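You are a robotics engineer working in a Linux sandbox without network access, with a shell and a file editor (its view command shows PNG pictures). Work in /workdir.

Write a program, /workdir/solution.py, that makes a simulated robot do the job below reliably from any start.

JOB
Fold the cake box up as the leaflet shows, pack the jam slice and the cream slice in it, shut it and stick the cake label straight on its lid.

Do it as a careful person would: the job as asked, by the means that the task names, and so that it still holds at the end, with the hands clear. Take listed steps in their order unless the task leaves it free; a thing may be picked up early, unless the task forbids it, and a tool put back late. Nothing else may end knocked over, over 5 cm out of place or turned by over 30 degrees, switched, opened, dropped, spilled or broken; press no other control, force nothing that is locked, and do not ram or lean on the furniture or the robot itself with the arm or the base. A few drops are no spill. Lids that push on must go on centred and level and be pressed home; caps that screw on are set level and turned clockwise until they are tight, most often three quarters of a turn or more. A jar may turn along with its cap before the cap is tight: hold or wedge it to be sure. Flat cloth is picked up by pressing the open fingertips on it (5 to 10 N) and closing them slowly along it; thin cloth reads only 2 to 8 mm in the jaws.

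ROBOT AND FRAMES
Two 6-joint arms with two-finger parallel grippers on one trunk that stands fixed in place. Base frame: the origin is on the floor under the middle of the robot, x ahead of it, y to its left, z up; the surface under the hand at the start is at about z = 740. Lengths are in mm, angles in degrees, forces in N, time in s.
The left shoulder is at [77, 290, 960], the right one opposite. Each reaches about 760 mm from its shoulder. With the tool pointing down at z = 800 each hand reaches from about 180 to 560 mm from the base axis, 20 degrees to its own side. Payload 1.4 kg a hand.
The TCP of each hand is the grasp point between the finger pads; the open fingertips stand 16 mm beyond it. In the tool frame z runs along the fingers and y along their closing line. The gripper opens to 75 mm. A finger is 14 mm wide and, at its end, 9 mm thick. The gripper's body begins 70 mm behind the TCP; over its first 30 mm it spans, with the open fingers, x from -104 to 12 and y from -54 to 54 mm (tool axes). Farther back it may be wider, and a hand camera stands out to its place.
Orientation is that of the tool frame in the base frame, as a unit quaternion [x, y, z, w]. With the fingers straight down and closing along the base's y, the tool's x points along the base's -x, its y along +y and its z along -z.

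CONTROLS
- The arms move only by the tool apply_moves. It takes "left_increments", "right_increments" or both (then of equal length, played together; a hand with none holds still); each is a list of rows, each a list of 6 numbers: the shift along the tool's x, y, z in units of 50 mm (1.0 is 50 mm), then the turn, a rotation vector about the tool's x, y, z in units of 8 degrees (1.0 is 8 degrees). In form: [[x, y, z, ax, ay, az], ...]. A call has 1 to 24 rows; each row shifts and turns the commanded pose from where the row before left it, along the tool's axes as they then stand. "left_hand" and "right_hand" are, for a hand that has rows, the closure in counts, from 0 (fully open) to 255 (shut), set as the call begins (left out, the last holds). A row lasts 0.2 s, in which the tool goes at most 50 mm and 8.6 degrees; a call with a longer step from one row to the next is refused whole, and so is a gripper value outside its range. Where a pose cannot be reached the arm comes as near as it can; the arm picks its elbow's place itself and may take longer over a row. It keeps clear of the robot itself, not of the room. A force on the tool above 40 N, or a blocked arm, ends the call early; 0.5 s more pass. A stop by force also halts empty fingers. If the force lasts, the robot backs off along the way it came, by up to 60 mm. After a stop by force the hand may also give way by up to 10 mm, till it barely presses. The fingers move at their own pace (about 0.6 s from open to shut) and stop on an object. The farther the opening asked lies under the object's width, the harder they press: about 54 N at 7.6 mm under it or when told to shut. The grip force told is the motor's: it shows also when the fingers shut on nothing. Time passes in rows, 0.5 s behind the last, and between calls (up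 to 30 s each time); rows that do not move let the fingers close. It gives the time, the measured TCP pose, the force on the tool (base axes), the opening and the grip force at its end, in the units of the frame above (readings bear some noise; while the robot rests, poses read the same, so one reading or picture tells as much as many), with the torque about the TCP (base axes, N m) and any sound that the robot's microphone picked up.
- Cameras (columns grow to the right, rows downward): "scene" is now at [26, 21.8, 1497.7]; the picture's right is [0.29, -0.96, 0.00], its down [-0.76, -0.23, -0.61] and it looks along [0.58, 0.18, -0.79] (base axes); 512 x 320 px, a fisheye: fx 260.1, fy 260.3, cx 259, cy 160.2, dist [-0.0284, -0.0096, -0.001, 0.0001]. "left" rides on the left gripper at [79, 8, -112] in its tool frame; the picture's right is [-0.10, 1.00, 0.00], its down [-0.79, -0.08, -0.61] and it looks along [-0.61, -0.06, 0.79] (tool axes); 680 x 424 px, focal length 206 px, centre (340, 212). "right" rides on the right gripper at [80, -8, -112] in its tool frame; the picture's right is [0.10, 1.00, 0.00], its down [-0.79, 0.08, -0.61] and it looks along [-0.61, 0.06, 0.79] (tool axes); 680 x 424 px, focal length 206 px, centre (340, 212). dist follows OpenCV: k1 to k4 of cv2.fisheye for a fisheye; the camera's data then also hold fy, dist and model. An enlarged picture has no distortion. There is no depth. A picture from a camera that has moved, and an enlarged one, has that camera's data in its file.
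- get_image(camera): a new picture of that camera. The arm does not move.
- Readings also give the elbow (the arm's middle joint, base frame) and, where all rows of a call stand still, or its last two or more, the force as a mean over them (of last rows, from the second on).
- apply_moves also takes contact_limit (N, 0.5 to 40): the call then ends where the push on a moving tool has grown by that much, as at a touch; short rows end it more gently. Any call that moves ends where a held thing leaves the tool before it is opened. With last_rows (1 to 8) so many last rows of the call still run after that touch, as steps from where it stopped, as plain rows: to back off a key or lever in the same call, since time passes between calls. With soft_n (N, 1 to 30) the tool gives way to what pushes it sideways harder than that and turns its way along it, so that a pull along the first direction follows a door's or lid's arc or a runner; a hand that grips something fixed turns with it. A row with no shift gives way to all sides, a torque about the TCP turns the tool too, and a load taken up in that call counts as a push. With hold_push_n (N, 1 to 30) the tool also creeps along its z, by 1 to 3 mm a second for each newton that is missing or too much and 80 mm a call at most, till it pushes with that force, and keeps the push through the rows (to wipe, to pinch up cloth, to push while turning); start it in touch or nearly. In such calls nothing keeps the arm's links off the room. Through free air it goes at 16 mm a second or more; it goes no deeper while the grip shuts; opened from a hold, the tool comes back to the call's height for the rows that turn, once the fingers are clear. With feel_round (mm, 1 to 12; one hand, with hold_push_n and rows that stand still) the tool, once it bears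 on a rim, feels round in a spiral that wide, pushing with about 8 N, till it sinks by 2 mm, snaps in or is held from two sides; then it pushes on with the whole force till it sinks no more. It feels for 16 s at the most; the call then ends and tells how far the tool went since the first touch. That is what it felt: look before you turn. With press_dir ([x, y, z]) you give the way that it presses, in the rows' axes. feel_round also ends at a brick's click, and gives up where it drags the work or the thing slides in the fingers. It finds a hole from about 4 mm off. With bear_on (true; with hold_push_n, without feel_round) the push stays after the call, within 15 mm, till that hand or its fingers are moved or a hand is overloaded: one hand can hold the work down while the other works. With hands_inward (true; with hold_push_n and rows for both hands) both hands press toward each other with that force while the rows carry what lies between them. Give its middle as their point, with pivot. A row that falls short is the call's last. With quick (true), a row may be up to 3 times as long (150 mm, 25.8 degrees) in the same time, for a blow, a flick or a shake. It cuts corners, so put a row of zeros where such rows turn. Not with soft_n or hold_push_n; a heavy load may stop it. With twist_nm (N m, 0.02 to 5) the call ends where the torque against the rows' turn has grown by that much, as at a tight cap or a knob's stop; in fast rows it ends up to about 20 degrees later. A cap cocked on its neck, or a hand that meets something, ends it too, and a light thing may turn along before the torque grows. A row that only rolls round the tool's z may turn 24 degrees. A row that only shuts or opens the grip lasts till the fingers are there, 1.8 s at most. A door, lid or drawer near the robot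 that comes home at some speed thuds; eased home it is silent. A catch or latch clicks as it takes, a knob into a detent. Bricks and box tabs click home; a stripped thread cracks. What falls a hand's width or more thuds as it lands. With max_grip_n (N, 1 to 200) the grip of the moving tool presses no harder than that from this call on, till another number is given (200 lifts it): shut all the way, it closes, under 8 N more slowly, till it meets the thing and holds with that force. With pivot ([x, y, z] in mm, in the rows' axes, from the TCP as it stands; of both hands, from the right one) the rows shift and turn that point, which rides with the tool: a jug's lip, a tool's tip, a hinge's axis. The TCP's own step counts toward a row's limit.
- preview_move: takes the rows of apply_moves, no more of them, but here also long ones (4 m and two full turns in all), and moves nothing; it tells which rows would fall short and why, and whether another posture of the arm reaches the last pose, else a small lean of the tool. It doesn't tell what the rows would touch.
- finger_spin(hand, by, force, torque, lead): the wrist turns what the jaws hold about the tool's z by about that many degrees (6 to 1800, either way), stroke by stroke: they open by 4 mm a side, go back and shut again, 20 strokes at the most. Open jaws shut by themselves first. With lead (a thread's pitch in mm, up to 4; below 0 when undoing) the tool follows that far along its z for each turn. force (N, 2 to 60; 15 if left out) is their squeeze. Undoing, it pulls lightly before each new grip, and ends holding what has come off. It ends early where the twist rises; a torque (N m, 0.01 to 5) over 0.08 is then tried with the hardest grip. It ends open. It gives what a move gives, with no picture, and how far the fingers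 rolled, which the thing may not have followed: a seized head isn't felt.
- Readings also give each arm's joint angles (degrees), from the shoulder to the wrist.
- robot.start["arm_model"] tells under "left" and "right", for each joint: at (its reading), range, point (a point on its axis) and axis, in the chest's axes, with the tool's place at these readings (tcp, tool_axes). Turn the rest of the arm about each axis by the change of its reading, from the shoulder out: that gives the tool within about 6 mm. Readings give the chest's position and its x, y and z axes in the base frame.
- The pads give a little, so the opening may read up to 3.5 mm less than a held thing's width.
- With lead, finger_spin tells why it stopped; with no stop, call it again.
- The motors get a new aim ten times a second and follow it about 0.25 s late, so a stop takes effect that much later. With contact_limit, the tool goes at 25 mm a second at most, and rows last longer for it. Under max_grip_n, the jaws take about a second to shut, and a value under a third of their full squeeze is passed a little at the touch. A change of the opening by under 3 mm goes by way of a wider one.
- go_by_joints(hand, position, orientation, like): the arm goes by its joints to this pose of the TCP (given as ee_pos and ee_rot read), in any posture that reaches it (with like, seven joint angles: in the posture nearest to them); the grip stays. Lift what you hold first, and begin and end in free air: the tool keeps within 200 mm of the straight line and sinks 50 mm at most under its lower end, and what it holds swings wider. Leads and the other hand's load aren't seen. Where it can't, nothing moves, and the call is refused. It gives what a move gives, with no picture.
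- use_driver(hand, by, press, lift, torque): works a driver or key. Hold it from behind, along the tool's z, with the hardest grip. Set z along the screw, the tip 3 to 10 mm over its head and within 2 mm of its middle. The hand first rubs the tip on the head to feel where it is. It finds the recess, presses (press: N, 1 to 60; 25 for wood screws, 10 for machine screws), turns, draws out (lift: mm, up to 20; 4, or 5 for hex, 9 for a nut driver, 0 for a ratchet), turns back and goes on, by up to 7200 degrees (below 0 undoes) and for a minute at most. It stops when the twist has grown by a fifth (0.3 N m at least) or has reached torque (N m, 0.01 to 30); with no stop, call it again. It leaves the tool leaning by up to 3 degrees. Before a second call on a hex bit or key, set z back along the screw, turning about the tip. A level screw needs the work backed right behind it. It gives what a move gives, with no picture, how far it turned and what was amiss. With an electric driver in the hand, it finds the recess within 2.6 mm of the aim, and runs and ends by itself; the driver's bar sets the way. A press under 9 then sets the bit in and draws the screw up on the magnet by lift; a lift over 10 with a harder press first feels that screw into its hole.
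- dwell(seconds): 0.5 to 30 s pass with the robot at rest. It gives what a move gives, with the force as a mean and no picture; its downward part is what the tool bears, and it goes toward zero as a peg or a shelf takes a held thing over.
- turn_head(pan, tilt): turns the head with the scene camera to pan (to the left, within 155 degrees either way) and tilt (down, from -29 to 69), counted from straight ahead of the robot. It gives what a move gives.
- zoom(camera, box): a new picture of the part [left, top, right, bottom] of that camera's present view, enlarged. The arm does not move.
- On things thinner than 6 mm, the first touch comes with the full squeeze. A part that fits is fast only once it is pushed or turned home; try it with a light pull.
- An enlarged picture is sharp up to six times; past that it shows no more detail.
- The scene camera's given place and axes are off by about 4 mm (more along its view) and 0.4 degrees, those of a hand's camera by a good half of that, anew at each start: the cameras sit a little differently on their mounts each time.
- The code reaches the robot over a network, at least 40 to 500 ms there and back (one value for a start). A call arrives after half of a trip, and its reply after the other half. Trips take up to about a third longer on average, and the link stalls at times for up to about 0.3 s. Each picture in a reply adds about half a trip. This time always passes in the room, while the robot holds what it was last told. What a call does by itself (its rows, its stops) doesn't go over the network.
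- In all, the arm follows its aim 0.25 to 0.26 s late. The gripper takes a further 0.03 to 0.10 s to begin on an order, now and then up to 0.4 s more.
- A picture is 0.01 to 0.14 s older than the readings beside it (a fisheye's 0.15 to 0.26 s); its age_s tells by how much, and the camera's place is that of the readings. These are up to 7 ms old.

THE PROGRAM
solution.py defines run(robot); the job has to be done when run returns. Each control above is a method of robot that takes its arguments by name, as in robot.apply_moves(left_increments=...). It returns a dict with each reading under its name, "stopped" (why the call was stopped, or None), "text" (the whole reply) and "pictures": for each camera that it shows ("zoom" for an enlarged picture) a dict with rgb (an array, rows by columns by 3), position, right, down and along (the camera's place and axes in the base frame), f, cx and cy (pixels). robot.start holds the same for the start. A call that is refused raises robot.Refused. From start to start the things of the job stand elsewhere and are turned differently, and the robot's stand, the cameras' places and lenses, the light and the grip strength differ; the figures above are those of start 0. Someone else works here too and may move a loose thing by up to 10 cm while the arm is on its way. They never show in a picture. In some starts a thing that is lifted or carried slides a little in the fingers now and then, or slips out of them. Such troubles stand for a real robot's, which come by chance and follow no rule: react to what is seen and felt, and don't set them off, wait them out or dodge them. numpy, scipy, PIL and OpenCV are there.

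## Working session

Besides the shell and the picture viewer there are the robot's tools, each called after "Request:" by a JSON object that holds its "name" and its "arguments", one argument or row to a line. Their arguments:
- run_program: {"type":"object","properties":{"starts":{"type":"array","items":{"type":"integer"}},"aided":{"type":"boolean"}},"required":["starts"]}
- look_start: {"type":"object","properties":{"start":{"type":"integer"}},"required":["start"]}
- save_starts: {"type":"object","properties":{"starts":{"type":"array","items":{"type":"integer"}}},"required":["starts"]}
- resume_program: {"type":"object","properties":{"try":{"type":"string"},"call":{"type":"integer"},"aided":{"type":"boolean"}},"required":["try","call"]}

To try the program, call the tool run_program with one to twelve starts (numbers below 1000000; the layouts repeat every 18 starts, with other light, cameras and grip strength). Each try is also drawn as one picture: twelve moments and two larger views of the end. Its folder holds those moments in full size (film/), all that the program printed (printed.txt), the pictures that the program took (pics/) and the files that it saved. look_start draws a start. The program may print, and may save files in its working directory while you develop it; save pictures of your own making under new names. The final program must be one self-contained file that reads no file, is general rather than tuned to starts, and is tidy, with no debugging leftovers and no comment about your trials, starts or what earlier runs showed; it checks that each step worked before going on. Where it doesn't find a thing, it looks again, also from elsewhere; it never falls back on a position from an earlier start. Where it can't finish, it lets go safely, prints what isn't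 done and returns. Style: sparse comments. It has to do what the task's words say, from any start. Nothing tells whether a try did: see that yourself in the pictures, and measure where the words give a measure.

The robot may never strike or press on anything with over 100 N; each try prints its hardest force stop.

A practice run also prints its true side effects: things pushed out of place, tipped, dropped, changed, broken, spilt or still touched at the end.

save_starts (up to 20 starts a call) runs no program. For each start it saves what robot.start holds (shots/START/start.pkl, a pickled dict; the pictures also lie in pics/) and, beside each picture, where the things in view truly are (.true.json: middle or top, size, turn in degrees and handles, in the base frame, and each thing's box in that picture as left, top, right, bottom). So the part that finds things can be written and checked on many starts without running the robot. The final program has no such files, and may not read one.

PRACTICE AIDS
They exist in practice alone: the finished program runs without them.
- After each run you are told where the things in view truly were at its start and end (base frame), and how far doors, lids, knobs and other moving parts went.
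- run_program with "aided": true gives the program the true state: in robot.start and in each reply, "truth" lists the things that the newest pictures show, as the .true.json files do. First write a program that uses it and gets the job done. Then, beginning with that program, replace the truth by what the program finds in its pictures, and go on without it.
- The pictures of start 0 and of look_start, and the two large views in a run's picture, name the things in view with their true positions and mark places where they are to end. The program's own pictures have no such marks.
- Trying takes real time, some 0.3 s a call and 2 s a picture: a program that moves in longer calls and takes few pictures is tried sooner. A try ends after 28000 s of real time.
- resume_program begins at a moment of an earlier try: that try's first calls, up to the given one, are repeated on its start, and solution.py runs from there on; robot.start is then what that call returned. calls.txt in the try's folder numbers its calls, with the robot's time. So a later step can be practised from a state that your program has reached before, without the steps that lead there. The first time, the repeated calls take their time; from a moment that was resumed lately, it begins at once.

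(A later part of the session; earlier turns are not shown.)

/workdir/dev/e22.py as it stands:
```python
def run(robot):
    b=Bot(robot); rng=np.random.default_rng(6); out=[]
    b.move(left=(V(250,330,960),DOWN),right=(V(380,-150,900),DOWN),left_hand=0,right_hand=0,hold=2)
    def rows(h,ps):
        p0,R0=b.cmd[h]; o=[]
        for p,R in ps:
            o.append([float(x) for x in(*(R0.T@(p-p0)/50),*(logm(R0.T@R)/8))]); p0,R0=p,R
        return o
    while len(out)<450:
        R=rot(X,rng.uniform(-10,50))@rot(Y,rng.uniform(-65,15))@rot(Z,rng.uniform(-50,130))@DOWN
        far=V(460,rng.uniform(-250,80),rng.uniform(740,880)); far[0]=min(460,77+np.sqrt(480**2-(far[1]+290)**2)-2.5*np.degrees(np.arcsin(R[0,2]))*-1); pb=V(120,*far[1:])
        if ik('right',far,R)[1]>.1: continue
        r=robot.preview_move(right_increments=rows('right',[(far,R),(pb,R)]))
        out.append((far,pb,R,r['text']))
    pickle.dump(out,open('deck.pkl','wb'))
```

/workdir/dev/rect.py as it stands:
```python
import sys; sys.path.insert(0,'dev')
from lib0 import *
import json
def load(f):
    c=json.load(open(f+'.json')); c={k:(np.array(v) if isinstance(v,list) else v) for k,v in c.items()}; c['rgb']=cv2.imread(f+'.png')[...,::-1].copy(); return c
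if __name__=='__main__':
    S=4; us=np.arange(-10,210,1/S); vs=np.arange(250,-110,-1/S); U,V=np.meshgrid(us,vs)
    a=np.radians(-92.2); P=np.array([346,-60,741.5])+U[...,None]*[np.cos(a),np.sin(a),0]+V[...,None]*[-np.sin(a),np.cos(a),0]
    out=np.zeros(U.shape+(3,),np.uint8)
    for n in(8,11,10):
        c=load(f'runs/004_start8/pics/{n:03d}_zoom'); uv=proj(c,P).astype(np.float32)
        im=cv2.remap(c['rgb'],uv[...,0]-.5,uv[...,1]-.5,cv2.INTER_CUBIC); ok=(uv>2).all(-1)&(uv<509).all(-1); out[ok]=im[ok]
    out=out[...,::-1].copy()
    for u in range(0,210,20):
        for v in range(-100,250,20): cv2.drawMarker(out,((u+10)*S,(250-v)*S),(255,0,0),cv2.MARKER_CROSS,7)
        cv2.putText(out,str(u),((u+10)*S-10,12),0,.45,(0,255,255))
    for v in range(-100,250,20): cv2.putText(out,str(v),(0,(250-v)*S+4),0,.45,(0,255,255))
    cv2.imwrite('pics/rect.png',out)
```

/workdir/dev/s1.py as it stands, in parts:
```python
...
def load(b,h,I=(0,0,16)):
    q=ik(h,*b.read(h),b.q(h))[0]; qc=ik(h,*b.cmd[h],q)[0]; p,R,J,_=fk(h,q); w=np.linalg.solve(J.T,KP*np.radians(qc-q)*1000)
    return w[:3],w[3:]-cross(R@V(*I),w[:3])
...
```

```bash
cd /workdir; cat dev/s2.py dev/s3.py dev/e40.py; cat res.sh mk.sh
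```

```text
def hold_front(b,h,w0=80,u=48,lean=35):
    O,B,W=where(b); U,Vv=B[:,0],B[:,1]; s=SIDE[h]; b.expect('fw')
    def f(w,out=0,N=0):
        R=rot(U,90-w)@rot(Vv,s*lean)@frame(-Z,s*U)
        return tip(W(s*u,-46-28*cosd(w),28*sind(w))-R[:,2]*out+Z*out*.3,R,F=-Z*N)
    go(b,h,f(w0,65),f(w0,32),gap=30); b.settle(h,n=1); go(b,h,15,f(w0)); b.grip(h,0,1,max_grip_n=30)
    go(b,h,10,f(w0,0,4),f(93,0,5),f(91,0,3),turn=4); b.expect(fw=90); b.mem['front',h]=[f(90),f(88,35),f(88,70)]
def free_front(b,h):
    w=b.mem['front',h]; b.expect('fw'); go(b,h,w[0]); b.grip(h,24,1,max_grip_n=200); go(b,h,25,*w[1:])
def tuckpose(b,h,u=45,side=20):
    O,B,W=where(b); U,Vv=B[:,0],B[:,1]; s=SIDE[h]; e=lambda a:Vv*cosd(a)+Z*sind(a)
    def z(be,th,ps,P=0,Ft=0,d=22,out=0):
        R=rot(U,ps-90)@rot(Vv,s*side)@frame(-Z,s*U)
        return tip(W(s*u,46,.7)+52*e(be)+89.6*e(th)+d*e(ps)-R[:,2]*out,R,F=-P*e(th)+Ft*e(th+90))
    return z
def crease(b,h,H,o,n,R,a0,top,names,r=30,gap=36):
    """fold the flap that points along o from its hinge H toward n, the panel ending between the jaws"""
    I=(0,0,16); c=lambda a,k,back=0:tip(H+r*(o*cosd(a)+n*sind(a))-n*k-R[:,2]*back,R)
    go(b,h,c(a0-25,gap/2+8,50),30,c(a0-25,gap/2+8),gap=gap); b.settle(h,n=1)
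    go(b,h,10,*[c(a,gap/2+8) for a in(20,45,70)],c(95,gap/2+9)); st(b,95,h,I,*names)
    go(b,h,10,tip(H-o*16+n*3,R),tip(H-o*32,R)); b.settle(h,n=1); st(b,'in',h,I,*names)
    b.grip(h,32*np.tan(np.radians(180-top))+1.5,2); st(b,top,h,I,*names)
def uncrease(b,h,H,o,n,R,names,gap=36):
    go(b,h,12,tip(H-o*25,R),tip(H+o*8+n*3,R),30,tip(H+o*45+n*3-R[:,2]*20,R),gap=gap); st(b,'out',h,(0,0,16),*names)
def wingargs(b,h):
    O,B,W=where(b); U,Vv=B[:,0],B[:,1]; s=SIDE[h]
    return W(s*77.3,46,102),s*U,-Vv,rot(Vv,s*55)@frame(-Z,s*U)
def need(b,**lim):
    for n,(lo,hi) in lim.items():
        a=ang(b,n)[0]
        if not lo<=a<=hi and not hasattr(type(b.r),'physical'): park(b,*HANDS); raise RuntimeError(f'{n}={a}')
def resync(b,*hs):
    for h in hs:
        p,R=b.cmd[h]; b.call('go_by_joints',hand=h,position=[*map(float,p)],orientation=[*map(float,Rot.from_matrix(R).as_quat())],like=list(b.last[h+'_joint angles'])); b.cmd[h]=(p,R)
def shut(b,h,top=140,u=20):
    O,B,W=where(b); U,Vv=B[:,0],B[:,1]; s=SIDE[h]; g=OTHER[h]; I=(0,0,16); nm=('fw','bw','l','tf','llw','rlw'); e=lambda a:Vv*cosd(a)+Z*sind(a); H=W(s*u,46,52.7)
    def f(phi,along,depth,lean,gap,side=20,N=0,back=0):
        R=rot(U,lean)@rot(Vv,s*side)@frame(-Z,s*U); P=H+e(90+phi)*along+e(180+phi)*depth
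        return tip(P+e(180+lean)*gap/2-R[:,2]*back,R,F=-Z*N)
    b.expect('tf','l'); G=36
    def c(a,k=G+8,lean=0,back=0): return f(0,89.6+30*cosd(a),30*sind(a)-k,lean,G,back=back)
    go(b,h,c(-15,back=35),30,c(-15),gap=G); b.settle(h,n=1)
    go(b,h,10,c(20),c(45),c(70,lean=-5),c(95,G+9,-10)); st(b,95,h,I,*nm)
    go(b,h,10,f(0,72,-5,-15,G),f(0,58,-4,-15,G)); b.settle(h,n=1); st(b,'in',h,I,*nm)
    G=2*32*sind(90-top/2)+1.5; go(b,h,5,f(0,58,-1,-15,G),gap=G,hold=2); st(b,top,h,I,*nm); b.expect('tf','l','llw','rlw',tf=top)
    uncrease(b,g,*wingargs(b,g),nm); go(b,g,(V(300,-SIDE[g]*300,930),DOWN))
    for phi in(15,30,45,60,70):
        go(b,h,10,f(phi,58,-1,phi-15-phi/14,G,N=4),turn=6); b.expect('tf','l','llw','rlw',l=phi); st(b,phi,h,I,*nm)
    O,B,W=where(b); U,Vv=B[:,0],B[:,1]; H=W(s*u,46,52.7)
    for phi,lean,G in((71,32,28),(72,15,36),(73,0,52)):
        go(b,h,6,f(phi,58,-1,lean,G,N=4),gap=G,turn=5); st(b,(phi,lean),h,I,*nm)
    b.expect('tf','l',l=88,tf=90)
    for phi,N in((82,5),(90,6),(91,10)):
        go(b,h,6,f(phi,58,-1,-8,G,N=N),hold=2); st(b,(phi,N),h,I,*nm)
    go(b,h,6,f(88,58,-1,-8,G),f(80,58,-4,-8,G),30,f(80,58,-4,-8,G,back=60)); st(b,'shut',h,I,*nm)
def ears_down(b,h,N=12):
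    O,B,W=where(b); U,Vv=B[:,0],B[:,1]; s=SIDE[h]; R=rot(Vv,s*27)@frame(-Z,s*U); nm=('fw','bw',h[0]+'fe',h[0]+'be'); I=(0,0,16); b.expect(*nm[2:])
    P=lambda u,z,N=0:tip(W(s*u,2,z),R,F=-Z*N)
    go(b,h,P(80,95),P(88,60),gap=44); b.settle(h); go(b,h,8,P(88,49,3),P(88,48,6),hold=1); st(b,'land',h,I,*nm)
    for gap,u,z in((36,82,46),(28,73,43),(20,63,41)): go(b,h,8,P(u,z,8),gap=gap,hold=1); st(b,gap,h,I,*nm)
    go(b,h,P(63,41,N)); b.expect(*nm[2:],fw=90,bw=90); b.mem['pin',h]=(W(s*70,2,44),R,I)
def shut(b,h='right',u=50,th0=32,t0=56,T=120,r=32):
    O,B,W=where(b); U,Vv=B[:,0],B[:,1]; s=SIDE[h]; I=(0,0,16); nm=('fw','bw','l','tf','llw','rlw'); e=lambda a:Vv*cosd(a)+Z*sind(a); H=W(s*u,46,52.7)
    tool=lambda lean,side=15:rot(U,lean)@rot(Vv,s*side)@frame(-Z,s*U); y=np.sign(tool(0)[:,1]@Vv)
    def push(th,t,G,lean,roll=0,P=0,N=0,off=0,up=0):
        return tip(H+89.6*e(th)+(r+roll)*e(th+t)-(.75+off)*e(th+t+90)+Z*up,tool(lean),(0,-y*(G/2+(8 if roll<0 else 0)),16),-P*e(th)-Z*N)
    def press(th,G,lean,N,up=0): return tip(H+(89.6-r)*e(th)-.75*e(th+90)+Z*up,tool(lean),(0,y*G/2,16),-Z*N)
    b.expect('tf','l'); G=44
    def edge(th,t,lean,P=0,off=0,up=0): return tip(H+89.6*e(th)+46.4*e(th+t)+Vv*off+Z*up,tool(lean),(0,-y*(G/2+11),5),-P*e(th))
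    hold_front(b,OTHER[h],90,42,42); b.expect('tf','l')
    go(b,h,edge(th0,t0,28,off=14,up=35),30,edge(th0,t0,28,off=14),gap=G); b.settle(h,n=1)
    for way in((edge(th0+3,t0+3,28,2),edge(46,72,22,3)),(edge(56,90,12,5),push(65,108,G,5,1,7)),(push(78,T,G,-2,1,9),),(push(90,T,G,-6,0,9),)):
        go(b,h,8,*way,turn=5); st(b,'push',h,I,*nm)
    b.expect(l=0,tf=T); free_front(b,OTHER[h]); park(b,OTHER[h]); b.expect('tf','l')
    G=2*r*cosd(T/2)+1.5; go(b,h,6,push(104,T,G,-8,0,7,1),push(112,T,G,-6,0,2,6),gap=G); st(b,'wedge',h,I,*nm); b.expect('tf','l','llw','rlw')
    for th in(125,138,148,157):
        go(b,h,8,press(th,G,min(th-T,30),6),turn=6); b.expect('tf','l','llw','rlw',l=th-90,tf=T); st(b,th,h,I,*nm)
    for th,lean,G in((158,20,42),(159,8,52),(161,0,60)):
        go(b,h,6,press(th,G,lean,5),gap=G,turn=5); st(b,(th,lean),h,I,*nm)
    b.expect('tf','l',l=88,tf=90)
    for th,N in((172,6),(180,7),(181,12)):
        go(b,h,6,press(th,G,-5,N),hold=2); st(b,(th,N),h,I,*nm)
    go(b,h,6,press(180,G,-5,0),press(180,G,-5,0,12),30,press(180,G,-5,0,70)); st(b,'shut',h,I,*nm)
def main(b):
    where(b); shift_slice(b,'jam slice',(330,360),0); sideflap(b,'left'); aside(b,'right'); carry(b,'left',-1,(345,0),-90); sideflap(b,'right'); resync(b,*HANDS)
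    wing(b,'right'); wing(b,'left'); park(b,'left'); resync(b,*HANDS); need(b,llw=(78,105),rlw=(78,105)); carry(b,'right',1,(355,-70),0); resync(b,*HANDS); print('SIDEWAYS',b.n)
    front(b); back(b); need(b,bw=(83,100)); park(b,'left'); resync(b,'left'); carry(b,'right',1,(360,-10),-90); resync(b,'right'); print('BACK',b.n)
    clamp(b,'left'); ear(b,'right',-1); ear(b,'right',1); unclamp(b,'left'); resync(b,*HANDS); need(b,rfe=(65,95),rbe=(65,95))
    clamp(b,'right'); ear(b,'left',-1); ear(b,'left',1); resync(b,'left'); need(b,lfe=(65,95),lbe=(65,95))
    holder(b,'left'); side(b,'right',True); unpin(b,'left'); aside(b,'left'); resync(b,*HANDS); need(b,row=(85,95),riw=(80,100))
    holder(b,'right'); side(b,'left'); unpin(b,'right'); aside(b,'left'); resync(b,*HANDS); need(b,low=(85,95),liw=(80,100)); print('TRAY',b.n)
    park(b,'left'); shut(b); park(b,*HANDS); b.pic('scene'); b.angles()
#!/bin/bash
# res.sh rundir call files... : build solution.py for a resume
cd /workdir; R=$1; N=$2; shift; shift
cat "$@" > solution.py
python3 - <<P
import pickle,glob
f=glob.glob('runs/$R*/**/state.pkl',recursive=True)[0]
log=pickle.load(open(f,'rb')); log={$N:log[$N]}
open('solution.py','a').write('\nRESUME=($N,%r)\n'%pickle.dumps(log).hex())
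P
python3 -m py_compile solution.py
#!/bin/bash
cd /workdir; cat "$@" > solution.py; python3 -m py_compile solution.py
```

```bash
cd /workdir; ls runs | tail -5; cat runs/069*/printed.txt | cut -c1-170 | head -90; cat dev/cal.py dev/vis0.py
```

```text
065_start3
066_start3
067_start3
068_start3
069_start3
42 69 60 low=0 lwt=77 liw=15 | 407 -41 -89.0  [-139  -19   29] [2 0 0]
43 71 155 low=0 lwt=150 liw=-1 | 407 -41 -89.0  [-115  -19   16] [ 4  4 -9]
45 75 flap low=0 lwt=78 liw=5 | 407 -40 -89.0  [-176  -18   77] [0 3 2]
53 88 carried | 347 -3 -90.0  [-140   -2   80] [0 2 2]
62 104 60 row=0 rwt=17 riw=88 | 347 -3 -91.0  [133 -20  33] [0 0 1]
63 106 155 row=0 rwt=3 riw=149 | 347 -3 -91.0  [115 -20  17] [ -4  -1 -10]
65 110 flap row=0 rwt=7 riw=76 | 347 -3 -91.0  [174 -21  79] [1 3 2]
76 127 161 rlw=168 l=0 | 347 -3 -90.0  [ 49 145  12] [ 0  0 -3]
78 131 wing rlw=86 l=0 | 347 -4 -91.0  [ 97 148  70] [-2  4  2]
87 147 161 llw=171 l=0 | 347 -4 -91.0  [-50 146  12] [ -2 -11  -3]
89 150 wing llw=87 l=0 | 347 -3 -91.0  [-98 147  70] [ 9 28  5]
99 167 carried | 355 -72 -2.0  [138  -2  78] [96 58 23]
SIDEWAYS 101
111 187 168 fw=162 lfe=-69 rfe=-69 | 355 -72 -2.0  [-21  -5  15] [  0   2 -17]
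113 192 front fw=85 lfe=-35 rfe=-35 | 356 -73 -2.0  [-24 -67  75] [0 0 2]
122 207 110 fw=85 bw=0 l=0 tf=120 rbe=0 | 355 -73 -2.0  [-21 167  37] [ 2 -2 -3]
131 219 grip fw=85 bw=0 l=-0 tf=58 rbe=0? | 355 -72 -2.0  [-22 201  21] [ 1 -1 -2]
132 222 (68, 80, 80, -1, 1) fw=85 bw=71 l=8 tf=1 rbe=0? | 355 -71 -1.0  [-21  84 163] [-7  5 -4]
133 225 (45, -5, 50, 6) fw=85 bw=12 l=-5 tf=46 rbe=0? | 356 -73 -2.0  [-22 197  42] [ -2 -12   0]
134 227 (112, 0, 60, 9, -1) fw=85 bw=116 l=-111 tf=53 rbe=0? | 356 -83 -2.0  [-21 114  77] [ 5 -6 -2]
135 229 (115, 66, 78, 10) fw=85 bw=129 l=-77 tf=27 rbe=0? | 356 -83 -2.0  [-20  62 137] [-3  0 -4]
138 233 (155, 78, 84, 13) fw=85 bw=60 l=-45 tf=70 rbe=0 | 351 -211 -2.0  [-21  21  98] [ 11 -13   3]
139 235 (170, 80, 84, 18) fw=85 bw=59 l=-46 tf=86 rbe=0 | 351 -225 -2.0 12 [-21  17  70] [ 3 -5  0]
142 241 back fw=85 bw=60 l=-47 tf=37 rbe=0? | 357 -114 -1.0  [-21 122 155] [ 2 -1  3]
Traceback (most recent call last):
  File "solution.py", line 139, in run
    try: main(b)
         ~~~~^^^
  File "solution.py", line 390, in main
    front(b); back(b); need(b,bw=(83,100)); park(b,'left'); resync(b,'left'); carry(b,'right',1,(360,-10),-90); resync(b,'right'); print('BACK',b.n)
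                       ~~~~^^^^^^^^^^^^^^^
  File "solution.py", line 334, in need
    if not lo<=a<=hi and not hasattr(type(b.r),'physical'): park(b,*HANDS); raise RuntimeError(f'{n}={a}')
                                                                            ^^^^^^^^^^^^^^^^^^^^^^^^^^^^^^
RuntimeError: bw=60.4
from scipy.optimize import least_squares
def own_mask(c):
    dark=(c['rgb'].astype(int).sum(-1)<170).astype(np.uint8); dark[:170]=0; dark[:,:165]=0; dark[:,515:]=0
    return cv2.dilate(dark,np.ones((7,7),np.uint8)).astype(np.float32)
def true_cam(b,h,c):
    tp,tR=b.read(h); a,A=b.pose(h); p0,R0=campose(c); m=b.mem.get('mount',{}).get(h,np.zeros(6))
    return withpose(c,a+A@(tR.T@(p0-tp)+m[:3]),A@expm(m[3:])@tR.T@R0)
def bundle(shots,O,B):
    def res(x):
        out=[x[:2]/15,x[2:3]/3]; D=rot(Z,x[2])
        for k,h in enumerate(HANDS):
            off,m=x[3+12*k:9+12*k],x[9+12*k:15+12*k]
            out+=[off/V(1,1,1.2,2,2,3),m[:3]/1.5,m[3:]/.2]
            for hh,q,cp,cR,p,R in shots:
                if hh!=h: continue
                a,A=fk(h,q+off)[:2]; p=O+V(x[0],x[1],0)+D@(p-O); E=D@R@(A@expm(m[3:])@cR).T
                out+=[(p-E@A@(cp+m[:3])-a)/1.,logm(E)/.3]
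        return np.concatenate(out)
    r=least_squares(res,np.zeros(27),loss='soft_l1',f_scale=2); return r.x,r.fun
def calibrate(b,O,B):
    shots=[]; C=O+B@V(0,30,0)
    for h,s in(('right',-1),('left',1)):
        for dx,dy,z,yaw,side,back in((-70,70,870,0,0,0),(-30,110,850,70,0,0),(-40,40,840,-35,30,0),(0,60,840,20,10,20),(-50,100,830,100,25,5)):
            R=rot(X,-s*side)@rot(Y,-back)@rot(Z,-s*yaw)@DOWN; p=V(max(C[0]+dx,290),C[1]+s*dy,z)
            for _ in range(12):
                if ik(h,p,R)[1]<.1 and ik(h,p,R)[0][3]<80: break
                p+=unit(V(77,s*290,z)-p)*15
            b.move(**{h:(p,R)},step=48,turn=8.5,hold=1); c=b.pic(h)
            cp,cR,good,n,rms,_=fit_camera(true_cam(b,h,c),O,B,own_mask(c))
            tp,tR=b.read(h); p0,R0=campose(c); print(h,good,n,round(rms,2))
            if good>60: shots.append((h,ik(h,tp,tR,b.q(h))[0],tR.T@(p0-tp),tR.T@R0,cp,cR))
        b.move(**{h:(V(250,s*330,960),DOWN)},step=48,turn=8.5)
    x,r=bundle(shots,O,B); np.set_printoptions(precision=2); print(x[:3],'\n',x[3:15],'\n',x[15:],'rms',np.sqrt((r**2).mean())); np.set_printoptions(precision=1)
    b.off={'left':x[3:9],'right':x[15:21]}; b.mem.update(mount={'left':x[9:15],'right':x[21:27]},O=O+V(x[0],x[1],0),B=rot(Z,x[2])@B); pickle.dump(shots,open('shots.pkl','wb'))

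TABLE=740.0
def outline():
    arc=[(51.3+22*np.cos(a),212.1+22*np.sin(a)) for a in np.radians(np.arange(0,91,15))]
    notch=[(10.5*np.sin(a),-98+10.5*np.cos(a)) for a in np.radians(np.arange(0,91,22.5))]
    ear=[(83.5,97),(100,95.5),(125.2,81),(125.2,53),(121,48.6)]
    side=[(125,46.9),(138,46.9),(138,44.2),(193.3,41.2),(193.3,9),(195.2,8.5)]
    half=notch+[(83.5,-98)]+[(u,-v) for u,v in ear+side]+(ear+side)[::-1]+[(83.5,98),(77.5,98),(77.5,100.5),(84,101.6),(90.7,104.1),(100.7,111.6),(110.7,123.1),(121.4,138.3),(121.4,167.8),(77.5,182.6),(77.5,187.5),(73.3,187.5)]+arc
    return np.array(half+[(-u,v) for u,v in half[::-1][:-1]])
def samples(poly,step=5):
    P=[];N=[]
    for a,b in zip(poly,np.roll(poly,-1,0)):
        L=np.linalg.norm(b-a)
        if L<5: continue
        d=(b-a)/L; n=max(1,int(L/step))
        for t in (np.arange(n)+.5)/n: P.append(a+(b-a)*t); N.append((d[1],-d[0]))
    P,N=np.array(P),np.array(N)
    return np.c_[P,np.full(len(P),1.5)],np.c_[N,np.zeros(len(N))]
OUT_P,OUT_N=samples(outline())
def campose(c): return V(*c['position']),np.column_stack([c['right'],c['down'],c['along']])
def withpose(c,p,R): return dict(c,position=p,right=R[:,0],down=R[:,1],along=R[:,2])
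def sample(img,uv):
    uv=(uv-.5).astype(np.float32)
    return cv2.remap(img,uv[...,0],uv[...,1],cv2.INTER_LINEAR,borderMode=cv2.BORDER_REPLICATE)
def pink_edges(c,P,N,reach,mask=None):
    """offset (px) of the card's edge along each projected normal"""
    img=c['rgb'].astype(np.float32); H,W=img.shape[:2]
    uv=proj(c,P); t=proj(c,P+np.cross(Z,N))-uv; n=np.c_[t[:,1],-t[:,0]]; n/=np.linalg.norm(n,axis=1)[:,None]
    n*=np.sign(((proj(c,P+N)-uv)*n).sum(1))[:,None]
    s=np.arange(-reach-4,reach+4.01,.5); G=uv[:,None]+n[:,None]*s[None,:,None]
    rgb=sample(img,G); D=rgb[...,0]-rgb[...,1]; S=rgb.sum(-1)+30; C=D/S
    g=(D[:,:-4]-D[:,4:])[:,6:-6]; ci,co=C[:,:-16],C[:,16:]
    g=g/S[:,:-16]*((ci>.06)&(ci<.2)&(co<.045))
    k=g.argmax(1); i=np.arange(len(k)); kk=np.clip(k,1,g.shape[1]-2)
    a,b,d=g[i,kk-1],g[i,kk],g[i,kk+1]
    off=s[8:-8][k]+np.clip(.25*(a-d)/np.minimum(a-2*b+d,-1e-6),-.5,.5)
    E=uv+n*off[:,None]
    ok=(g[i,k]>.02)&(E>5).all(1)&(E<(W-5,H-5)).all(1)&((P-c['position'])@c['along']>20)
    if mask is not None: ok&=sample(mask,E[None])[0]<.5
    return E,n,ok
def fit_camera(c,O,B,mask=None,reaches=(30,16,8,4,3)):
    p,R=campose(c); P=O+OUT_P@B.T; N=OUT_N@B.T
    for reach in reaches:
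        E,n,ok=pink_edges(withpose(c,p,R),P,N,reach,mask)
        for it in range(6):
            f=lambda x:((proj(withpose(c,p+x[:3],Rot.from_rotvec(x[3:]/200).as_matrix()@R),P[ok])-E[ok])*n[ok]).sum(1)
            r=f(np.zeros(6)); J=np.array([(f(e*.01)-r)/.01 for e in np.eye(6)]).T
            w=1/(1+(r/(reach/6 if it>1 else reach/2))**2)
            x=-np.linalg.solve(J.T@(J*w[:,None])+.01*np.eye(6),J.T@(w*r))
            p=p+x[:3]; R=Rot.from_rotvec(x[3:]/200).as_matrix()@R
    good=np.abs(r)<1
    return p,R,good.sum(),ok.sum(),np.sqrt(np.mean(r[good]**2)),(E[ok],r,ok)
```

```bash
cd /workdir; cat dev/fake.py; cat dev/label0.py; ls runs/069*/ runs/069*/film runs/069*/pics; ls start0/pics pics | head -40
```

```text
"""dry run of solution.py: python3 dev/fake.py RUN CALL"""
import sys,glob,os,builtins
src=open('/workdir/solution.py').read(); geo=open('/workdir/dev/geo2.py').read()
import pickle
run=sys.argv[1]; call=int(sys.argv[2])
hist=pickle.load(open(glob.glob(f'/workdir/runs/{run}*/hist.pkl')[0],'rb')); H=[h for h in hist if h[0]<=call]
truth={}
for h in H:
    for t in h[4].get('truth',[]): truth[t['name']]=t
last=[h[4] for h in H if 'left_ee_pos' in h[4]][-1]
os.makedirs('/tmp/fake',exist_ok=True); os.chdir('/tmp/fake')
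say=print; exec(src); exec(geo)
if len(sys.argv)<4: print=lambda *a,**k:None
ALL={}
class Fake:
    class Refused(Exception): pass
    def __init__(s):
        s.cmd=dict(H[-1][3]); s.q={h:joints(last,h) for h in HANDS}; s.gap={h:last[h+'_finger_gap'] for h in HANDS}; s.n=call; s.start=s.rep()
    def rep(s):
        r=dict(text='',stopped=None,truth=list(truth.values()),clock=0,pictures={})
        for h in HANDS:
            p,R=s.cmd[h]; r.update({h+'_ee_pos':p,h+'_ee_rot':Rot.from_matrix(R).as_quat(),h+'_joint angles':np.insert(s.q[h],2,0),h+'_finger_gap':s.gap[h],h+'_gripper_force':0,h+'_force':[0,0,0],h+'_moment':[0,0,0]})
        return r
    def apply_moves(s,**kw):
        s.n+=1; W={}
        for h in HANDS:
            if h+'_hand' in kw: s.gap[h]=75*(1-kw[h+'_hand']/255)
        N=max(len(kw.get(h+'_increments',[])) for h in HANDS)
        for i in range(N):
            for h in HANDS:
                if h+'_increments' in kw:
                    r=V(*kw[h+'_increments'][i]); p,R=s.cmd[h]; s.cmd[h]=(p+R@r[:3]*50,R@expm(r[3:]*8))
                    if norm(r[:3])>1.001 or norm(r[3:])>1.075: W['step']=(0,i)
                    s.q[h],e=ik(h,*s.cmd[h],s.q[h]); m=np.minimum(s.q[h]-QLO,QHI-s.q[h])
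                    if e>.5 or m.min()<2: W[h+' reach']=min(W.get(h+' reach',(9,)),(round(float(m.min()-e),1),i,list(np.round(s.q[h]).astype(int).tolist())))
            S={h:spheres(h,s.q[h],s.gap[h]) for h in HANDS}; d=clear(*S.values())
            if d[0]<6: W['arms']=min(W.get('arms',(99,)),(round(d[0]),i,*d[1:]))
            for h in HANDS:
                d=deck(S[h])
                if d[0]<12: W[h+' deck']=min(W.get(h+' deck',(99,)),(round(d[0]),i,d[1]))
        s.warn(W); return s.rep()
    def physical(s,aim,T,kw):
        W={}; cur={h:aim[h][:2] for h in HANDS}; q=dict(s.q); gap={h:75*(1-kw[h+'_hand']/255) if h+'_hand' in kw else s.gap[h] for h in HANDS}
        for k in range(max(len(t) for t in T.values())):
            nx={h:T[h][min(k,len(T[h])-1)][:2] if h in T else cur[h] for h in HANDS}
            n=int(max(norm(nx[h][0]-cur[h][0])/25+norm(logm(nx[h][1]@cur[h][1].T))/12 for h in HANDS))+1
            for f in np.arange(1,n+1)/n:
                S={}
                for h in HANDS:
                    q[h],e=ik(h,cur[h][0]*(1-f)+nx[h][0]*f,expm(logm(nx[h][1]@cur[h][1].T)*f)@cur[h][1],q[h]); S[h]=a=spheres(h,q[h],gap[h])
                    if e>.5: W['P '+h+' reach']=(round(e),k)
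                    m=len(WR)+len(BODY); z=a[:m,2]-a[:m,3]-742
                    if z.min()<4: W['P '+h+' table']=min(W.get('P '+h+' table',(99,)),(round(z.min()),k,part(z.argmin())))
                    d=deck(a)
                    if d[0]<4: W['P '+h+' deck']=min(W.get('P '+h+' deck',(99,)),(round(d[0]),k,d[1]))
                    l=truth['cake label']; Bf=rot(Z,l['yaw']); c=np.abs((a[:,:3]-V(*l['centre'][:2],777)-Bf@V(0,49,0))@Bf)-(60,59,38); d=np.linalg.norm(np.maximum(c,0),axis=1)-a[:,3]
                    if d.min()<6: W['P '+h+' feeder']=min(W.get('P '+h+' feeder',(99,)),(round(d.min()),k,part(d.argmin())))
                if 'A' in BOT[0].mem:
                    for h in T:
                        for nm_,v_ in card_hits(*fk(h,q[h])[:2],gap[h],BOT[0].mem['O'],BOT[0].mem['B'],BOT[0].mem['A']).items():
                            if nm_ not in BOT[0].mem.get('touch',()): W[h[0]+'>'+nm_]=min(W.get(h[0]+'>'+nm_,(99,)),(*v_,k))
                d=clear(*S.values())
                if d[0]<6: W['P arms']=min(W.get('P arms',(99,)),(round(d[0]),k,*d[1:]))
            cur=nx
        s.warn(W)
    def warn(s,W):
        if W:
            f=sys._getframe(); ls=[]
            while f:
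                if f.f_code.co_filename=='<string>': ls.append(f'{f.f_code.co_name}:{f.f_lineno-NL}')
                f=f.f_back
            ls=[l for l in ls[::-1] if l.split(':')[0] not in('path','move','call','apply_moves','warn','physical','run','go','grip','still','pin','unpin')]
            D=ALL.setdefault((ls[0],ls[1].split(':')[0] if len(ls)>1 else ''),{}); ln=ls[1].split(':')[1] if len(ls)>1 else ''
            for k,v in W.items():
                if k.startswith('P ') and 'reach' in k: v=(-v[0],)+v[1:]
                if k not in D or v[0]<D[k][0]: D[k]=(*v,'L'+ln)
    def get_image(s,camera): s.n+=1; r=s.rep(); r['pictures']={camera:dict(rgb=np.zeros((424,680,3),np.uint8),position=X,right=X,down=Y,along=Z,f=200,cx=340,cy=212)}; return r
    def zoom(s,**k): return s.get_image('zoom')
    def __getattr__(s,n):
        def f(**k): s.n+=1; return s.rep()
        return f
NL=0
ang=lambda b,*n:[b.mem.get('A',{}).get(x,0) for x in n]
where=lambda b:(b.mem['O'],b.mem['B'],lambda u,v,z,O=b.mem['O'],B=b.mem['B']:O+B@V(u,v,z))
BOT=[]; _i=Bot.__init__
def _j(s,r): _i(s,r); BOT.append(s)
Bot.__init__=_j
Bot.settle=lambda *a,**k:None
Bot.save=Bot.dump=lambda s:None
run_=globals()['run']; run_(Fake()); [say(*k,'|',*[a+' '+','.join(map(str,b)).replace(' ','')+';' for a,b in v.items()]) for k,v in ALL.items()]; say('dry run done')
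def main(b):
    O,B,W=where(b); h='right'; t=b.truth()['cake label']; P=V(*t['centre'])+b.mem['d'][0]; L=rot(Z,t['yaw']); A,F=L[:,0],L[:,1]; R=frame(-Z,-F)
    def look(tag,pic=True):
        if pic: c=b.pic(h)
        t=b.truth().get('cake label')
        if pic: b.zoom(h,c,b.read(h)[0]+b.read(h)[1]@V(-15,0,16),70)
        print(b.n,tag,b.last[h+'_finger_gap'],L.T@(b.at(h)-P),t and [t[k] for k in('centre','yaw','tilt','foot_top_z')])
    go(b,h,tip(P-F*24+Z*50,R),tip(P-F*24+Z*20,R),gap=62); b.settle(h)
    for f,d,sink,lean in((24,7,0,0),(24,6,4,0),(18,4,3,0),(24,6,-3,0),(30,7,4,0),(24,6,0,15)):
        Rl=rot(A,lean)@R; go(b,h,tip(P-F*f+Z*12,Rl),10,tip(P-F*f-Z*d,Rl)); b.settle(h)
        b.grip(h,49,1,max_grip_n=200); go(b,h,2,tip(P-F*f-Z*(d+sink),Rl),gap=43,hold=2); look((f,d,sink,lean),False); b.grip(h,37,2); look('  37'); b.grip(h,62,2); look('  open',False)
    Rl=R; go(b,h,tip(P-F*24+Z*12,Rl),10,tip(P-F*24-Z*6,Rl)); b.settle(h); b.grip(h,49,1); go(b,h,2,tip(P-F*24-Z*10,Rl),gap=43,hold=2); b.grip(h,38,2)
    go(b,h,8,tip(P-F*24+Z*8,R),25,tip(P-F*24+Z*40,R)); look('up')
    R2=frame(-Z,-B[:,1]); Q=W(22,-24,1.5)
    go(b,h,35,tip(Q+Z*110,R2),tip(Q+Z*25,R2)); b.settle(h); go(b,h,8,tip(Q,R2),tip(Q,R2,F=-Z*3)); look('down')
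    b.grip(h,48,2,max_grip_n=200); b.grip(h,58,2); look('open'); go(b,h,10,tip(Q+Z*30,R2)); look('off')
    Q=W(22,0,1.5); go(b,h,tip(Q+Z*20,R2),gap=12,hold=2); go(b,h,8,tip(Q,R2),tip(Q,R2,F=-Z*8),hold=2);go(b,h,15,tip(Q+Z*25,R2)); look('pressed')
    park(b,h); c=b.pic('scene'); b.zoom('scene',c,Q,45)
runs/069_start3/:
calls.txt
film
film.png
hist.pkl
pics
printed.txt
solution.py
state.pkl

runs/069_start3/film:
00_37s.png
01_47s.png
02_65s.png
03_78s.png
04_94s.png
05_106s.png
06_127s.png
07_144s.png
08_172s.png
09_194s.png
10_229s.png
11_243s.png

runs/069_start3/pics:
034_scene.json
034_scene.png
pics:
all_scene.png
m.png
rect.png
z.png

start0/pics:
000_left.json
000_left.png
000_right.json
000_right.png
000_scene.json
000_scene.png
```

View /workdir/runs/069_start3/film.png

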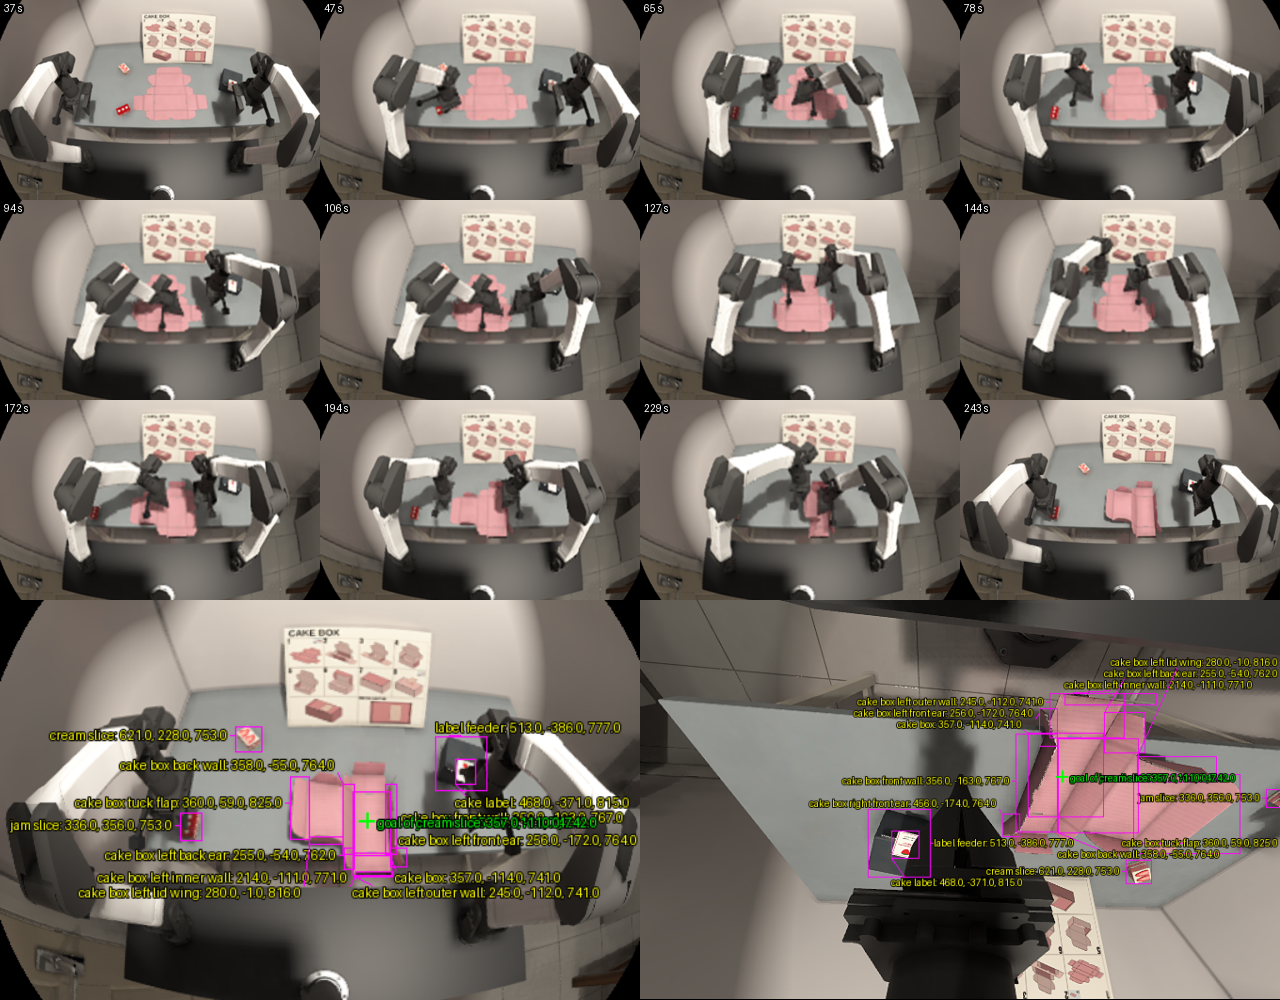

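```bash
cd /workdir; python3 dev/hl.py 069 53 66 2>&1 | cut -c1-200 | head -40; python3 dev/hl.py 069 34 46 2>&1 | cut -c1-200 | head -40; cat dev/hl.py dev/ha.py
```

```text
53 l [346.1 135.4 836.5] F[ 0.2  0.9 -1.6] M[-0.05, -0.03, 0.01] r [ 321.7 -224.5  899. ] F[2.  1.2 0.6] M[0.03, -0.04, -0.02] 250 arm1 arm1
54 l [334.2 -17.6 869.1] F[-4.1  3.9  1.6] M[0.03, -0.05, 0.0] r [ 331.2 -214.8  868.9] F[-2.5 -2.5  2.1] M[-0.03, 0.11, 0.05] 132 fing body
55 l [331.4 -99.  769.6] F[0.2 0.4 3.4] M[0.11, 0.05, -0.01] r [ 331.2 -214.8  868.5] F[-0.3 -0.9  0.1] M[0.03, 0.03, 0.01] 120 body body
56 l [331.6 -98.4 768. ] F[ 3.1 -3.  -3.3] M[0.07, -0.04, 0.08] r [ 331.1 -214.8  868.5] F[-0.9 -1.6  0.4] M[0.03, 0.03, 0.0] 122 body body
57 l [329.6 -96.  760.2] F[-1.6  0.4 12.6] M[0.04, 0.06, 0.08] r [ 331.1 -214.8  868.4] F[-0.6 -0.7  0.1] M[0.05, 0.03, 0.01] 125 arm1 body
58 l [329.5 -96.2 760.4] F[-1.8  1.3 11.9] M[-0.01, 0.07, 0.01] r [ 331.7 -210.3  764.5] F[-2.3 -1.3  3.3] M[0.02, 0.1, -0.03] 78 body body
59 l [329.5 -96.2 760.4] F[-0.7  0.7 11.3] M[0.04, 0.0, 0.05] r [ 329.7 -210.7  761.2] F[-0.7 -0.9  1.1] M[0.01, 0.04, 0.02] 78 body body
60 l [329.5 -96.2 760.4] F[-1.5  1.9 13.2] M[0.03, 0.02, 0.04] r [ 329.8 -210.2  760.4] F[-3.9 -1.6  1.2] M[0.04, 0.01, 0.03] 77 body body
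61 l [329.5 -96.1 760.4] F[-1.   0.7 12.4] M[0.0, -0.04, 0.04] r [ 331.9 -199.   771.1] F[-1.4 -4.7 -2.3] M[-0.1, -0.1, 0.01] 66 body body
62 l [329.4 -96.1 760.4] F[-1.3  0.9 12. ] M[0.02, 0.02, 0.03] r [ 330.6 -154.6  779.9] F[ 2.8 -2.4 -1.1] M[0.15, 0.02, 0.03] 32 fing fing
63 l [329.4 -96.1 760.3] F[-0.3  0.3 11.1] M[-0.13, 0.14, -0.04] r [ 330.5 -134.7  766.8] F[-5.1 -3.2 11.4] M[-0.15, -0.13, -0.01] 9 fing fing
64 l [329.3 -96.2 760.4] F[-0.8  0.1 10.9] M[0.02, -0.04, 0.06] r [ 328.3 -189.2  833.5] F[-6.  -2.1 -1.6] M[0.15, -0.11, 0.1] 92 fing fing
65 l [329.8 -99.4 836.6] F[-0.6 -0.1 -3.1] M[-0.1, -0.07, -0.04] r [ 328.6 -189.2  833.7] F[ 0.  -0.1 -0.3] M[0.01, -0.04, 0.03] 62 fing fing
66 l [330.1 -98.9 839. ] F[ 2.8 -0.5 -1.6] M[-0.01, -0.02, 0.0] r [ 328.7 -189.2  833.7] F[-0.4 -0.8 -1.5] M[0.07, -0.04, -0.01] 63 fing fing
34 l [385.3 171.5 867.1] F[-3.7  2.2 -0.7] M[-0.05, -0.03, -0.05] r [388.3 -32.5 866.7] F[-9.1 -2.8  0.4] M[-0.03, -0.09, 0.08] 111 fing fing
35 l [385.5 171.1 867.1] F[-1.6  1.4  0. ] M[-0.05, -0.03, -0.03] r [390.8  49.7 765.5] F[-5.1 -3.3  3.8] M[-0.03, 0.04, 0.0] 94 fing body
36 l [385.5 171.  867.1] F[-1.8  0.8  0.1] M[-0.03, -0.03, -0.05] r [389.9  50.3 766.8] F[-4.7 -1.9  2.5] M[-0.05, -0.01, -0.08] 94 fing body
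37 l [385.5 171.  867.1] F[-1.2  0.7 -0.1] M[-0.03, -0.02, -0.02] r [389.9  46.5 758.2] F[ 1.8 -0.2 10.8] M[-0.09, -0.03, -0.06] 96 fing body
38 l [385.6 164.8 764.8] F[-5.4  2.3  3. ] M[-0.02, 0.05, -0.01] r [389.1  47.3 758. ] F[-2.4 -1.  11.7] M[0.0, 0.02, -0.08] 80 body body
39 l [385.8 165.1 760.4] F[-7.1  4.5  1.4] M[-0.09, 0.01, -0.05] r [389.2  47.2 758. ] F[-1.5 -0.5 12.3] M[-0.02, -0.01, -0.1] 80 body body
40 l [387.9 163.5 761.2] F[-1.9  1.4 -0.7] M[-0.05, 0.03, 0.01] r [389.1  47.3 758. ] F[-0.7 -0.2 11.9] M[-0.07, -0.01, -0.05] 78 body body
41 l [387.  152.5 767.8] F[ 0.6  3.2 -1.3] M[0.13, -0.07, -0.05] r [389.1  47.3 757.9] F[-1.  -1.2 12.2] M[-0.07, -0.04, -0.09] 68 body body
42 l [387.  113.5 773.9] F[-4.5 -0.1  1.4] M[0.08, -0.02, 0.07] r [389.   47.4 758. ] F[-0.9 -1.5 12.5] M[-0.02, 0.07, 0.02] 37 fing fing
43 l [387.5  88.6 764.8] F[1.  5.8 7. ] M[-0.04, -0.06, -0.15] r [389.1  47.3 757.9] F[-1.  -1.2 11.5] M[0.07, 0.08, -0.02] 11 fing fing
44 l [387.  144.8 831. ] F[ 0.2  0.5 -2.2] M[-0.11, -0.04, 0.0] r [389.   47.4 758. ] F[-0.6 -1.6 11.6] M[-0.03, -0.08, -0.09] 95 fing fing
45 l [387.1 144.7 830.9] F[-0.4  0.4 -0.8] M[-0.04, -0.05, -0.01] r [390.6  51.4 838.1] F[ 1.  -0.1 -1.6] M[0.09, -0.06, 0.0] 66 fing fing
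46 l [387.2 144.6 830.9] F[-0.1 -0.1 -0.7] M[-0.03, -0.07, 0.0] r [ 321.3 -224.2  899.1] F[7.2 2.7 0.4] M[0.13, -0.07, -0.07] 303 body body
import pickle,glob,sys,numpy as np
exec(open('dev/lib1.py').read()); exec(open('dev/card.py').read()); exec(open('dev/geo2.py').read())
h=pickle.load(open(glob.glob(f'runs/{sys.argv[1]}*/hist.pkl')[0],'rb'))
for e in h:
    r=e[4]
    if 'left_ee_pos' in r and int(sys.argv[2])<=e[0]<=int(sys.argv[3]):
        d=clear(*[spheres(k,joints(r,k),r[k+'_finger_gap']) for k in HANDS])
        print(e[0],*[f"{k[0]} {V(*r[k+'_ee_pos'])} F{V(*r[k+'_force'])} M{np.round(r[k+'_moment'],2).tolist()}" for k in HANDS],round(d[0]),*d[1:])
import pickle,glob,sys,numpy as np
h=pickle.load(open(glob.glob(f'runs/{sys.argv[1]}*/hist.pkl')[0],'rb')); a,z=int(sys.argv[2]),int(sys.argv[3]); N=sys.argv[4:]
for e in h:
    if a<=e[0]<=z:
        r=e[4]; T={''.join(w[0] for w in t['name'].replace('cake box ','').split()):t.get('now') for t in r.get('truth',[])}
        bx=[(t['centre'],t['yaw']) for t in r.get('truth',[]) if t['name']=='cake box']
        print(e[0],e[1][:5],r.get('clock'),[T.get(n) for n in N],bx,r.get('left_ee_pos'),r.get('right_ee_pos'))
```

```bash
cd /workdir; cat dev/lay.py | head -40; python3 - <<'E'
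import json,glob
for s in range(18):
    T={}
    for f in glob.glob(f'shots/{s}/pics/*.true.json'):
        d=json.load(open(f)); d=d if isinstance(d,list) else d.get('things',d)
        for t in d: T[t['name']]=t
    print(s,*[f"{n[:5]} {[round(x) for x in T[n]['centre'][:2]]} {T[n]['yaw']:.0f}" if n in T else n+' -' for n in('cake box','jam slice','cream slice','label feeder','cake label')],sep=' | ')
E
cat dev/geo2.py; grep -n "def main" -A25 dev/e22.py | head -60
```

```text
import sys; sys.path.insert(0,'dev')
from rect import *
ims=[]
for i in range(18):
    S=0.42; xs=np.arange(850,130,-1/S); ys=np.arange(620,-700,-1/S); Yg,Xg=np.meshgrid(ys,xs)
    P=np.stack([Xg,Yg,Xg*0+740],-1); c=load(f'shots/{i}/pics/000_scene'); uv=proj(c,P).astype(np.float32)
    im=cv2.remap(c['rgb'],uv[...,0],uv[...,1],cv2.INTER_CUBIC)[...,::-1].copy()
    px=lambda p:(int((620-p[1])*S),int((850-p[0])*S))
    T={}
    for cc in ['scene','left','right']:
        for t in json.load(open(f'shots/{i}/pics/000_{cc}.true.json'))['things']: T[t['name']]=t
    def rect(C,yaw,a,b,col):
        R=rot(Z,yaw); q=np.array([px(V(*C)+R@V(s*a/2,t*b/2,0)) for s,t in((1,1),(1,-1),(-1,-1),(-1,1))]); cv2.polylines(im,[q],True,col)
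    l=T['cake label']; rect(V(*l['centre'])+rot(Z,l['yaw'])@V(0,49,0),l['yaw'],120,118,(0,255,255))
    for n in('jam slice','cream slice'): rect(T[n]['centre'],T[n]['yaw'],70,42,(0,255,0))
    for x in range(200,801,100):
        for y in range(-600,601,100): cv2.circle(im,px((x,y)),1,(255,0,0) if y and x!=400 else (255,255,255),-1)
    cv2.putText(im,str(i),(5,20),0,.7,(0,255,255),2); ims.append(im)
cv2.imwrite('pics/m.png',np.vstack([np.hstack(ims[i:i+3]) for i in range(0,18,3)]))
0 | cake  [426, -38] -120 | jam s [343, 174] -146 | cream [386, 272] -6 | label feeder - | cake  [473, -425] -106
1 | cake  [476, -134] -90 | jam s [411, 244] 110 | cream [523, 289] -120 | label feeder - | cake  [497, -486] -68
2 | cake  [313, -47] -83 | jam s [420, 278] -59 | cream [436, 150] 60 | label feeder - | cake  [436, -386] -119
3 | cake  [407, -41] -89 | jam s [354, 199] -63 | cream [621, 228] -139 | label feeder - | cake  [468, -371] -108
4 | cake  [460, 22] -63 | jam s [529, 290] -35 | cream [421, 293] 67 | label feeder - | cake  [502, -325] -66
5 | cake  [320, -40] -117 | jam s [238, 159] -88 | cream [375, 386] 69 | label feeder - | cake  [353, -340] -98
6 | cake  [459, -125] -57 | jam s [643, 74] -158 | cream [425, 264] 128 | label feeder - | cake  [480, -500] -75
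7 | cake  [379, -127] 55 | jam s [387, 147] -86 | cream [286, 151] -1 | label [367, -408] -68 | cake  [322, -426] -68
8 | cake  [346, -60] -92 | jam s [418, 227] 145 | cream [318, 160] 158 | label feeder - | cake  [471, -385] -67
9 | cake  [426, -101] -87 | jam s [325, 173] 31 | cream [491, 178] 36 | label feeder - | cake  [411, -347] -123
10 | cake  [427, -31] -57 | jam s [444, 286] -169 | cream [578, 171] -43 | label [378, -331] -120 | cake  [336, -307] -120
11 | cake  [463, -60] 103 | jam s [464, 190] -115 | cream [286, 113] 99 | label feeder - | cake  [452, -402] -86
12 | cake  [348, -58] -117 | jam s [409, 214] -17 | cream [520, 174] 35 | label [388, -415] -117 | cake  [346, -393] -117
13 | cake  [466, -9] -108 | jam s [516, 182] 4 | cream [400, 182] 41 | label feeder - | cake  [414, -450] -68
14 | cake  [442, 21] -96 | jam s [642, 169] 116 | cream [507, 240] -115 | label feeder - | cake  [553, -289] -89
15 | cake  [453, -2] -122 | jam s [392, 184] -40 | cream [605, 166] -84 | label feeder - | cake  [537, -475] -76
16 | cake  [403, 99] -80 | jam s [377, 354] 61 | cream [541, 383] 16 | label feeder - | cake  [378, -337] -83
17 | cake  [383, -158] -83 | jam s [549, 160] 99 | cream [303, 168] 44 | label feeder - | cake  [427, -468] -89
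def links(h,q):
    m=V(1,1 if h=='left' else -1,1); pts=JP*m; ax=JA*(m if h=='left' else -m); R=np.eye(3); F=[]
    for j in range(6):
        Q=expm(ax[j]*(q[j]-Q0[j])); o=pts[j].copy()
        pts[j:]=(pts[j:]-o)@Q.T+o; ax[j:]=ax[j:]@Q.T; R=Q@R
        F.append((o,R*m))
    return F[2:]
WR=[(0,0,0,0,40),(0,60,0,30,38),(0,120,0,50,36),(0,180,5,55,37),(0,245,0,60,35),(1,1,-35,-13,30),(1,1,20,0,30),(1,63,1,-50,39),(1,68,-5,-76,34),(1,74,0,-81,31),(2,-31,-10,-6,27),(2,-45,-3,-16,31),(2,20,8,5,43)]
BODY=[(x,y,z,5) for x in np.linspace(-101,8,8) for y in np.linspace(-48,48,7) for z in(-76,-98) if abs(y)<(45 if x<-90 else 99)]+[(-44,0,-115,32),(-44,0,-135,32)]+[(79+a,b,-112+c,8) for a in(-10,10) for b in(-12,12) for c in(-12,8)]+[(52,0,-122,9),(25,0,-115,9)]
FING=[(x,y,z,3) for z in np.linspace(13,-68,10) for x in np.linspace(4.5,-4.5-.8*(13-z),5) for y in(3,5+.06*(13-z))]
def spheres(h,q,gap):
    F=links(h,q); p,R=fk(h,q)[:2]; W=np.array([[*(F[l][0]+F[l][1]@V(x,y,z)),r] for l,x,y,z,r in WR])
    f=np.array(FING); T=np.vstack([BODY,f+(0,gap/2,0,0),(f+(0,gap/2,0,0))*(1,-1,1,1)])
    return np.vstack([W,np.c_[p+T[:,:3]@R.T,T[:,3]]])
def clear(a,b):
    d=np.linalg.norm(a[:,None,:3]-b[None,:,:3],axis=-1)-a[:,3][:,None]-b[:,3]; i,j=np.unravel_index(d.argmin(),d.shape); return d[i,j],part(i),part(j)
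def part(i): return 'arm%d'%WR[i][0] if i<len(WR) else 'cam' if len(WR)+len(BODY)-10<=i<len(WR)+len(BODY) else 'body' if i<len(WR)+len(BODY) else 'fing'
def deck(a):
    d=np.hypot(np.maximum(a[:,0]-166,0),np.maximum(a[:,2]-866,0))-a[:,3]; return d.min(),part(d.argmin())
FTIP=[(x,y,z,1.5) for z in np.linspace(14.5,-68,22) for x in np.linspace(6,-6-.8*(14.5-z),int(3+(14.5-z)/7)) for y in(1.5,6.5+.3*(14.5-z))]
def hand_cloud(p,R,gap):
    f=np.array(FTIP); T=np.vstack([BODY,f+(0,gap/2,0,0),(f+(0,gap/2,0,0))*(1,-1,1,1)])
    return p+T[:,:3]@R.T,T
def card_hits(p,R,gap,O,B,A,margin=2,skip=8):
    P,T=hand_cloud(p,R,gap); P=(P-O)@B; out={}
    for name,(Q,t) in fold(A).items():
        poly=np.array(PANELS[name][3],float); L=(P-t)@Q; a=poly; d=np.roll(poly,-1,0)-a; ok=(d**2).sum(1)>0; a,d=a[ok],d[ok]
        w=L[:,None,:2]-a; s=np.clip((w*d).sum(-1)/(d*d).sum(-1),0,1); e=np.linalg.norm(w-s[...,None]*d,axis=-1).min(1)
        cr=((a[:,1]>L[:,1:2])!=(a[:,1]+d[:,1]>L[:,1:2]))&(w[...,0]<w[...,1]*d[:,0]/np.where(d[:,1]==0,1e-9,d[:,1])); e[cr.sum(1)%2==1]=0
        D=np.hypot(e,L[:,2])-.75-T[:,3]; D[T[:,2]>16-skip]=99; i=D.argmin()
        if D[i]<margin: out[name]=(int(round(D[i])),'up%d'%(16-T[i,2]))
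    return out
```

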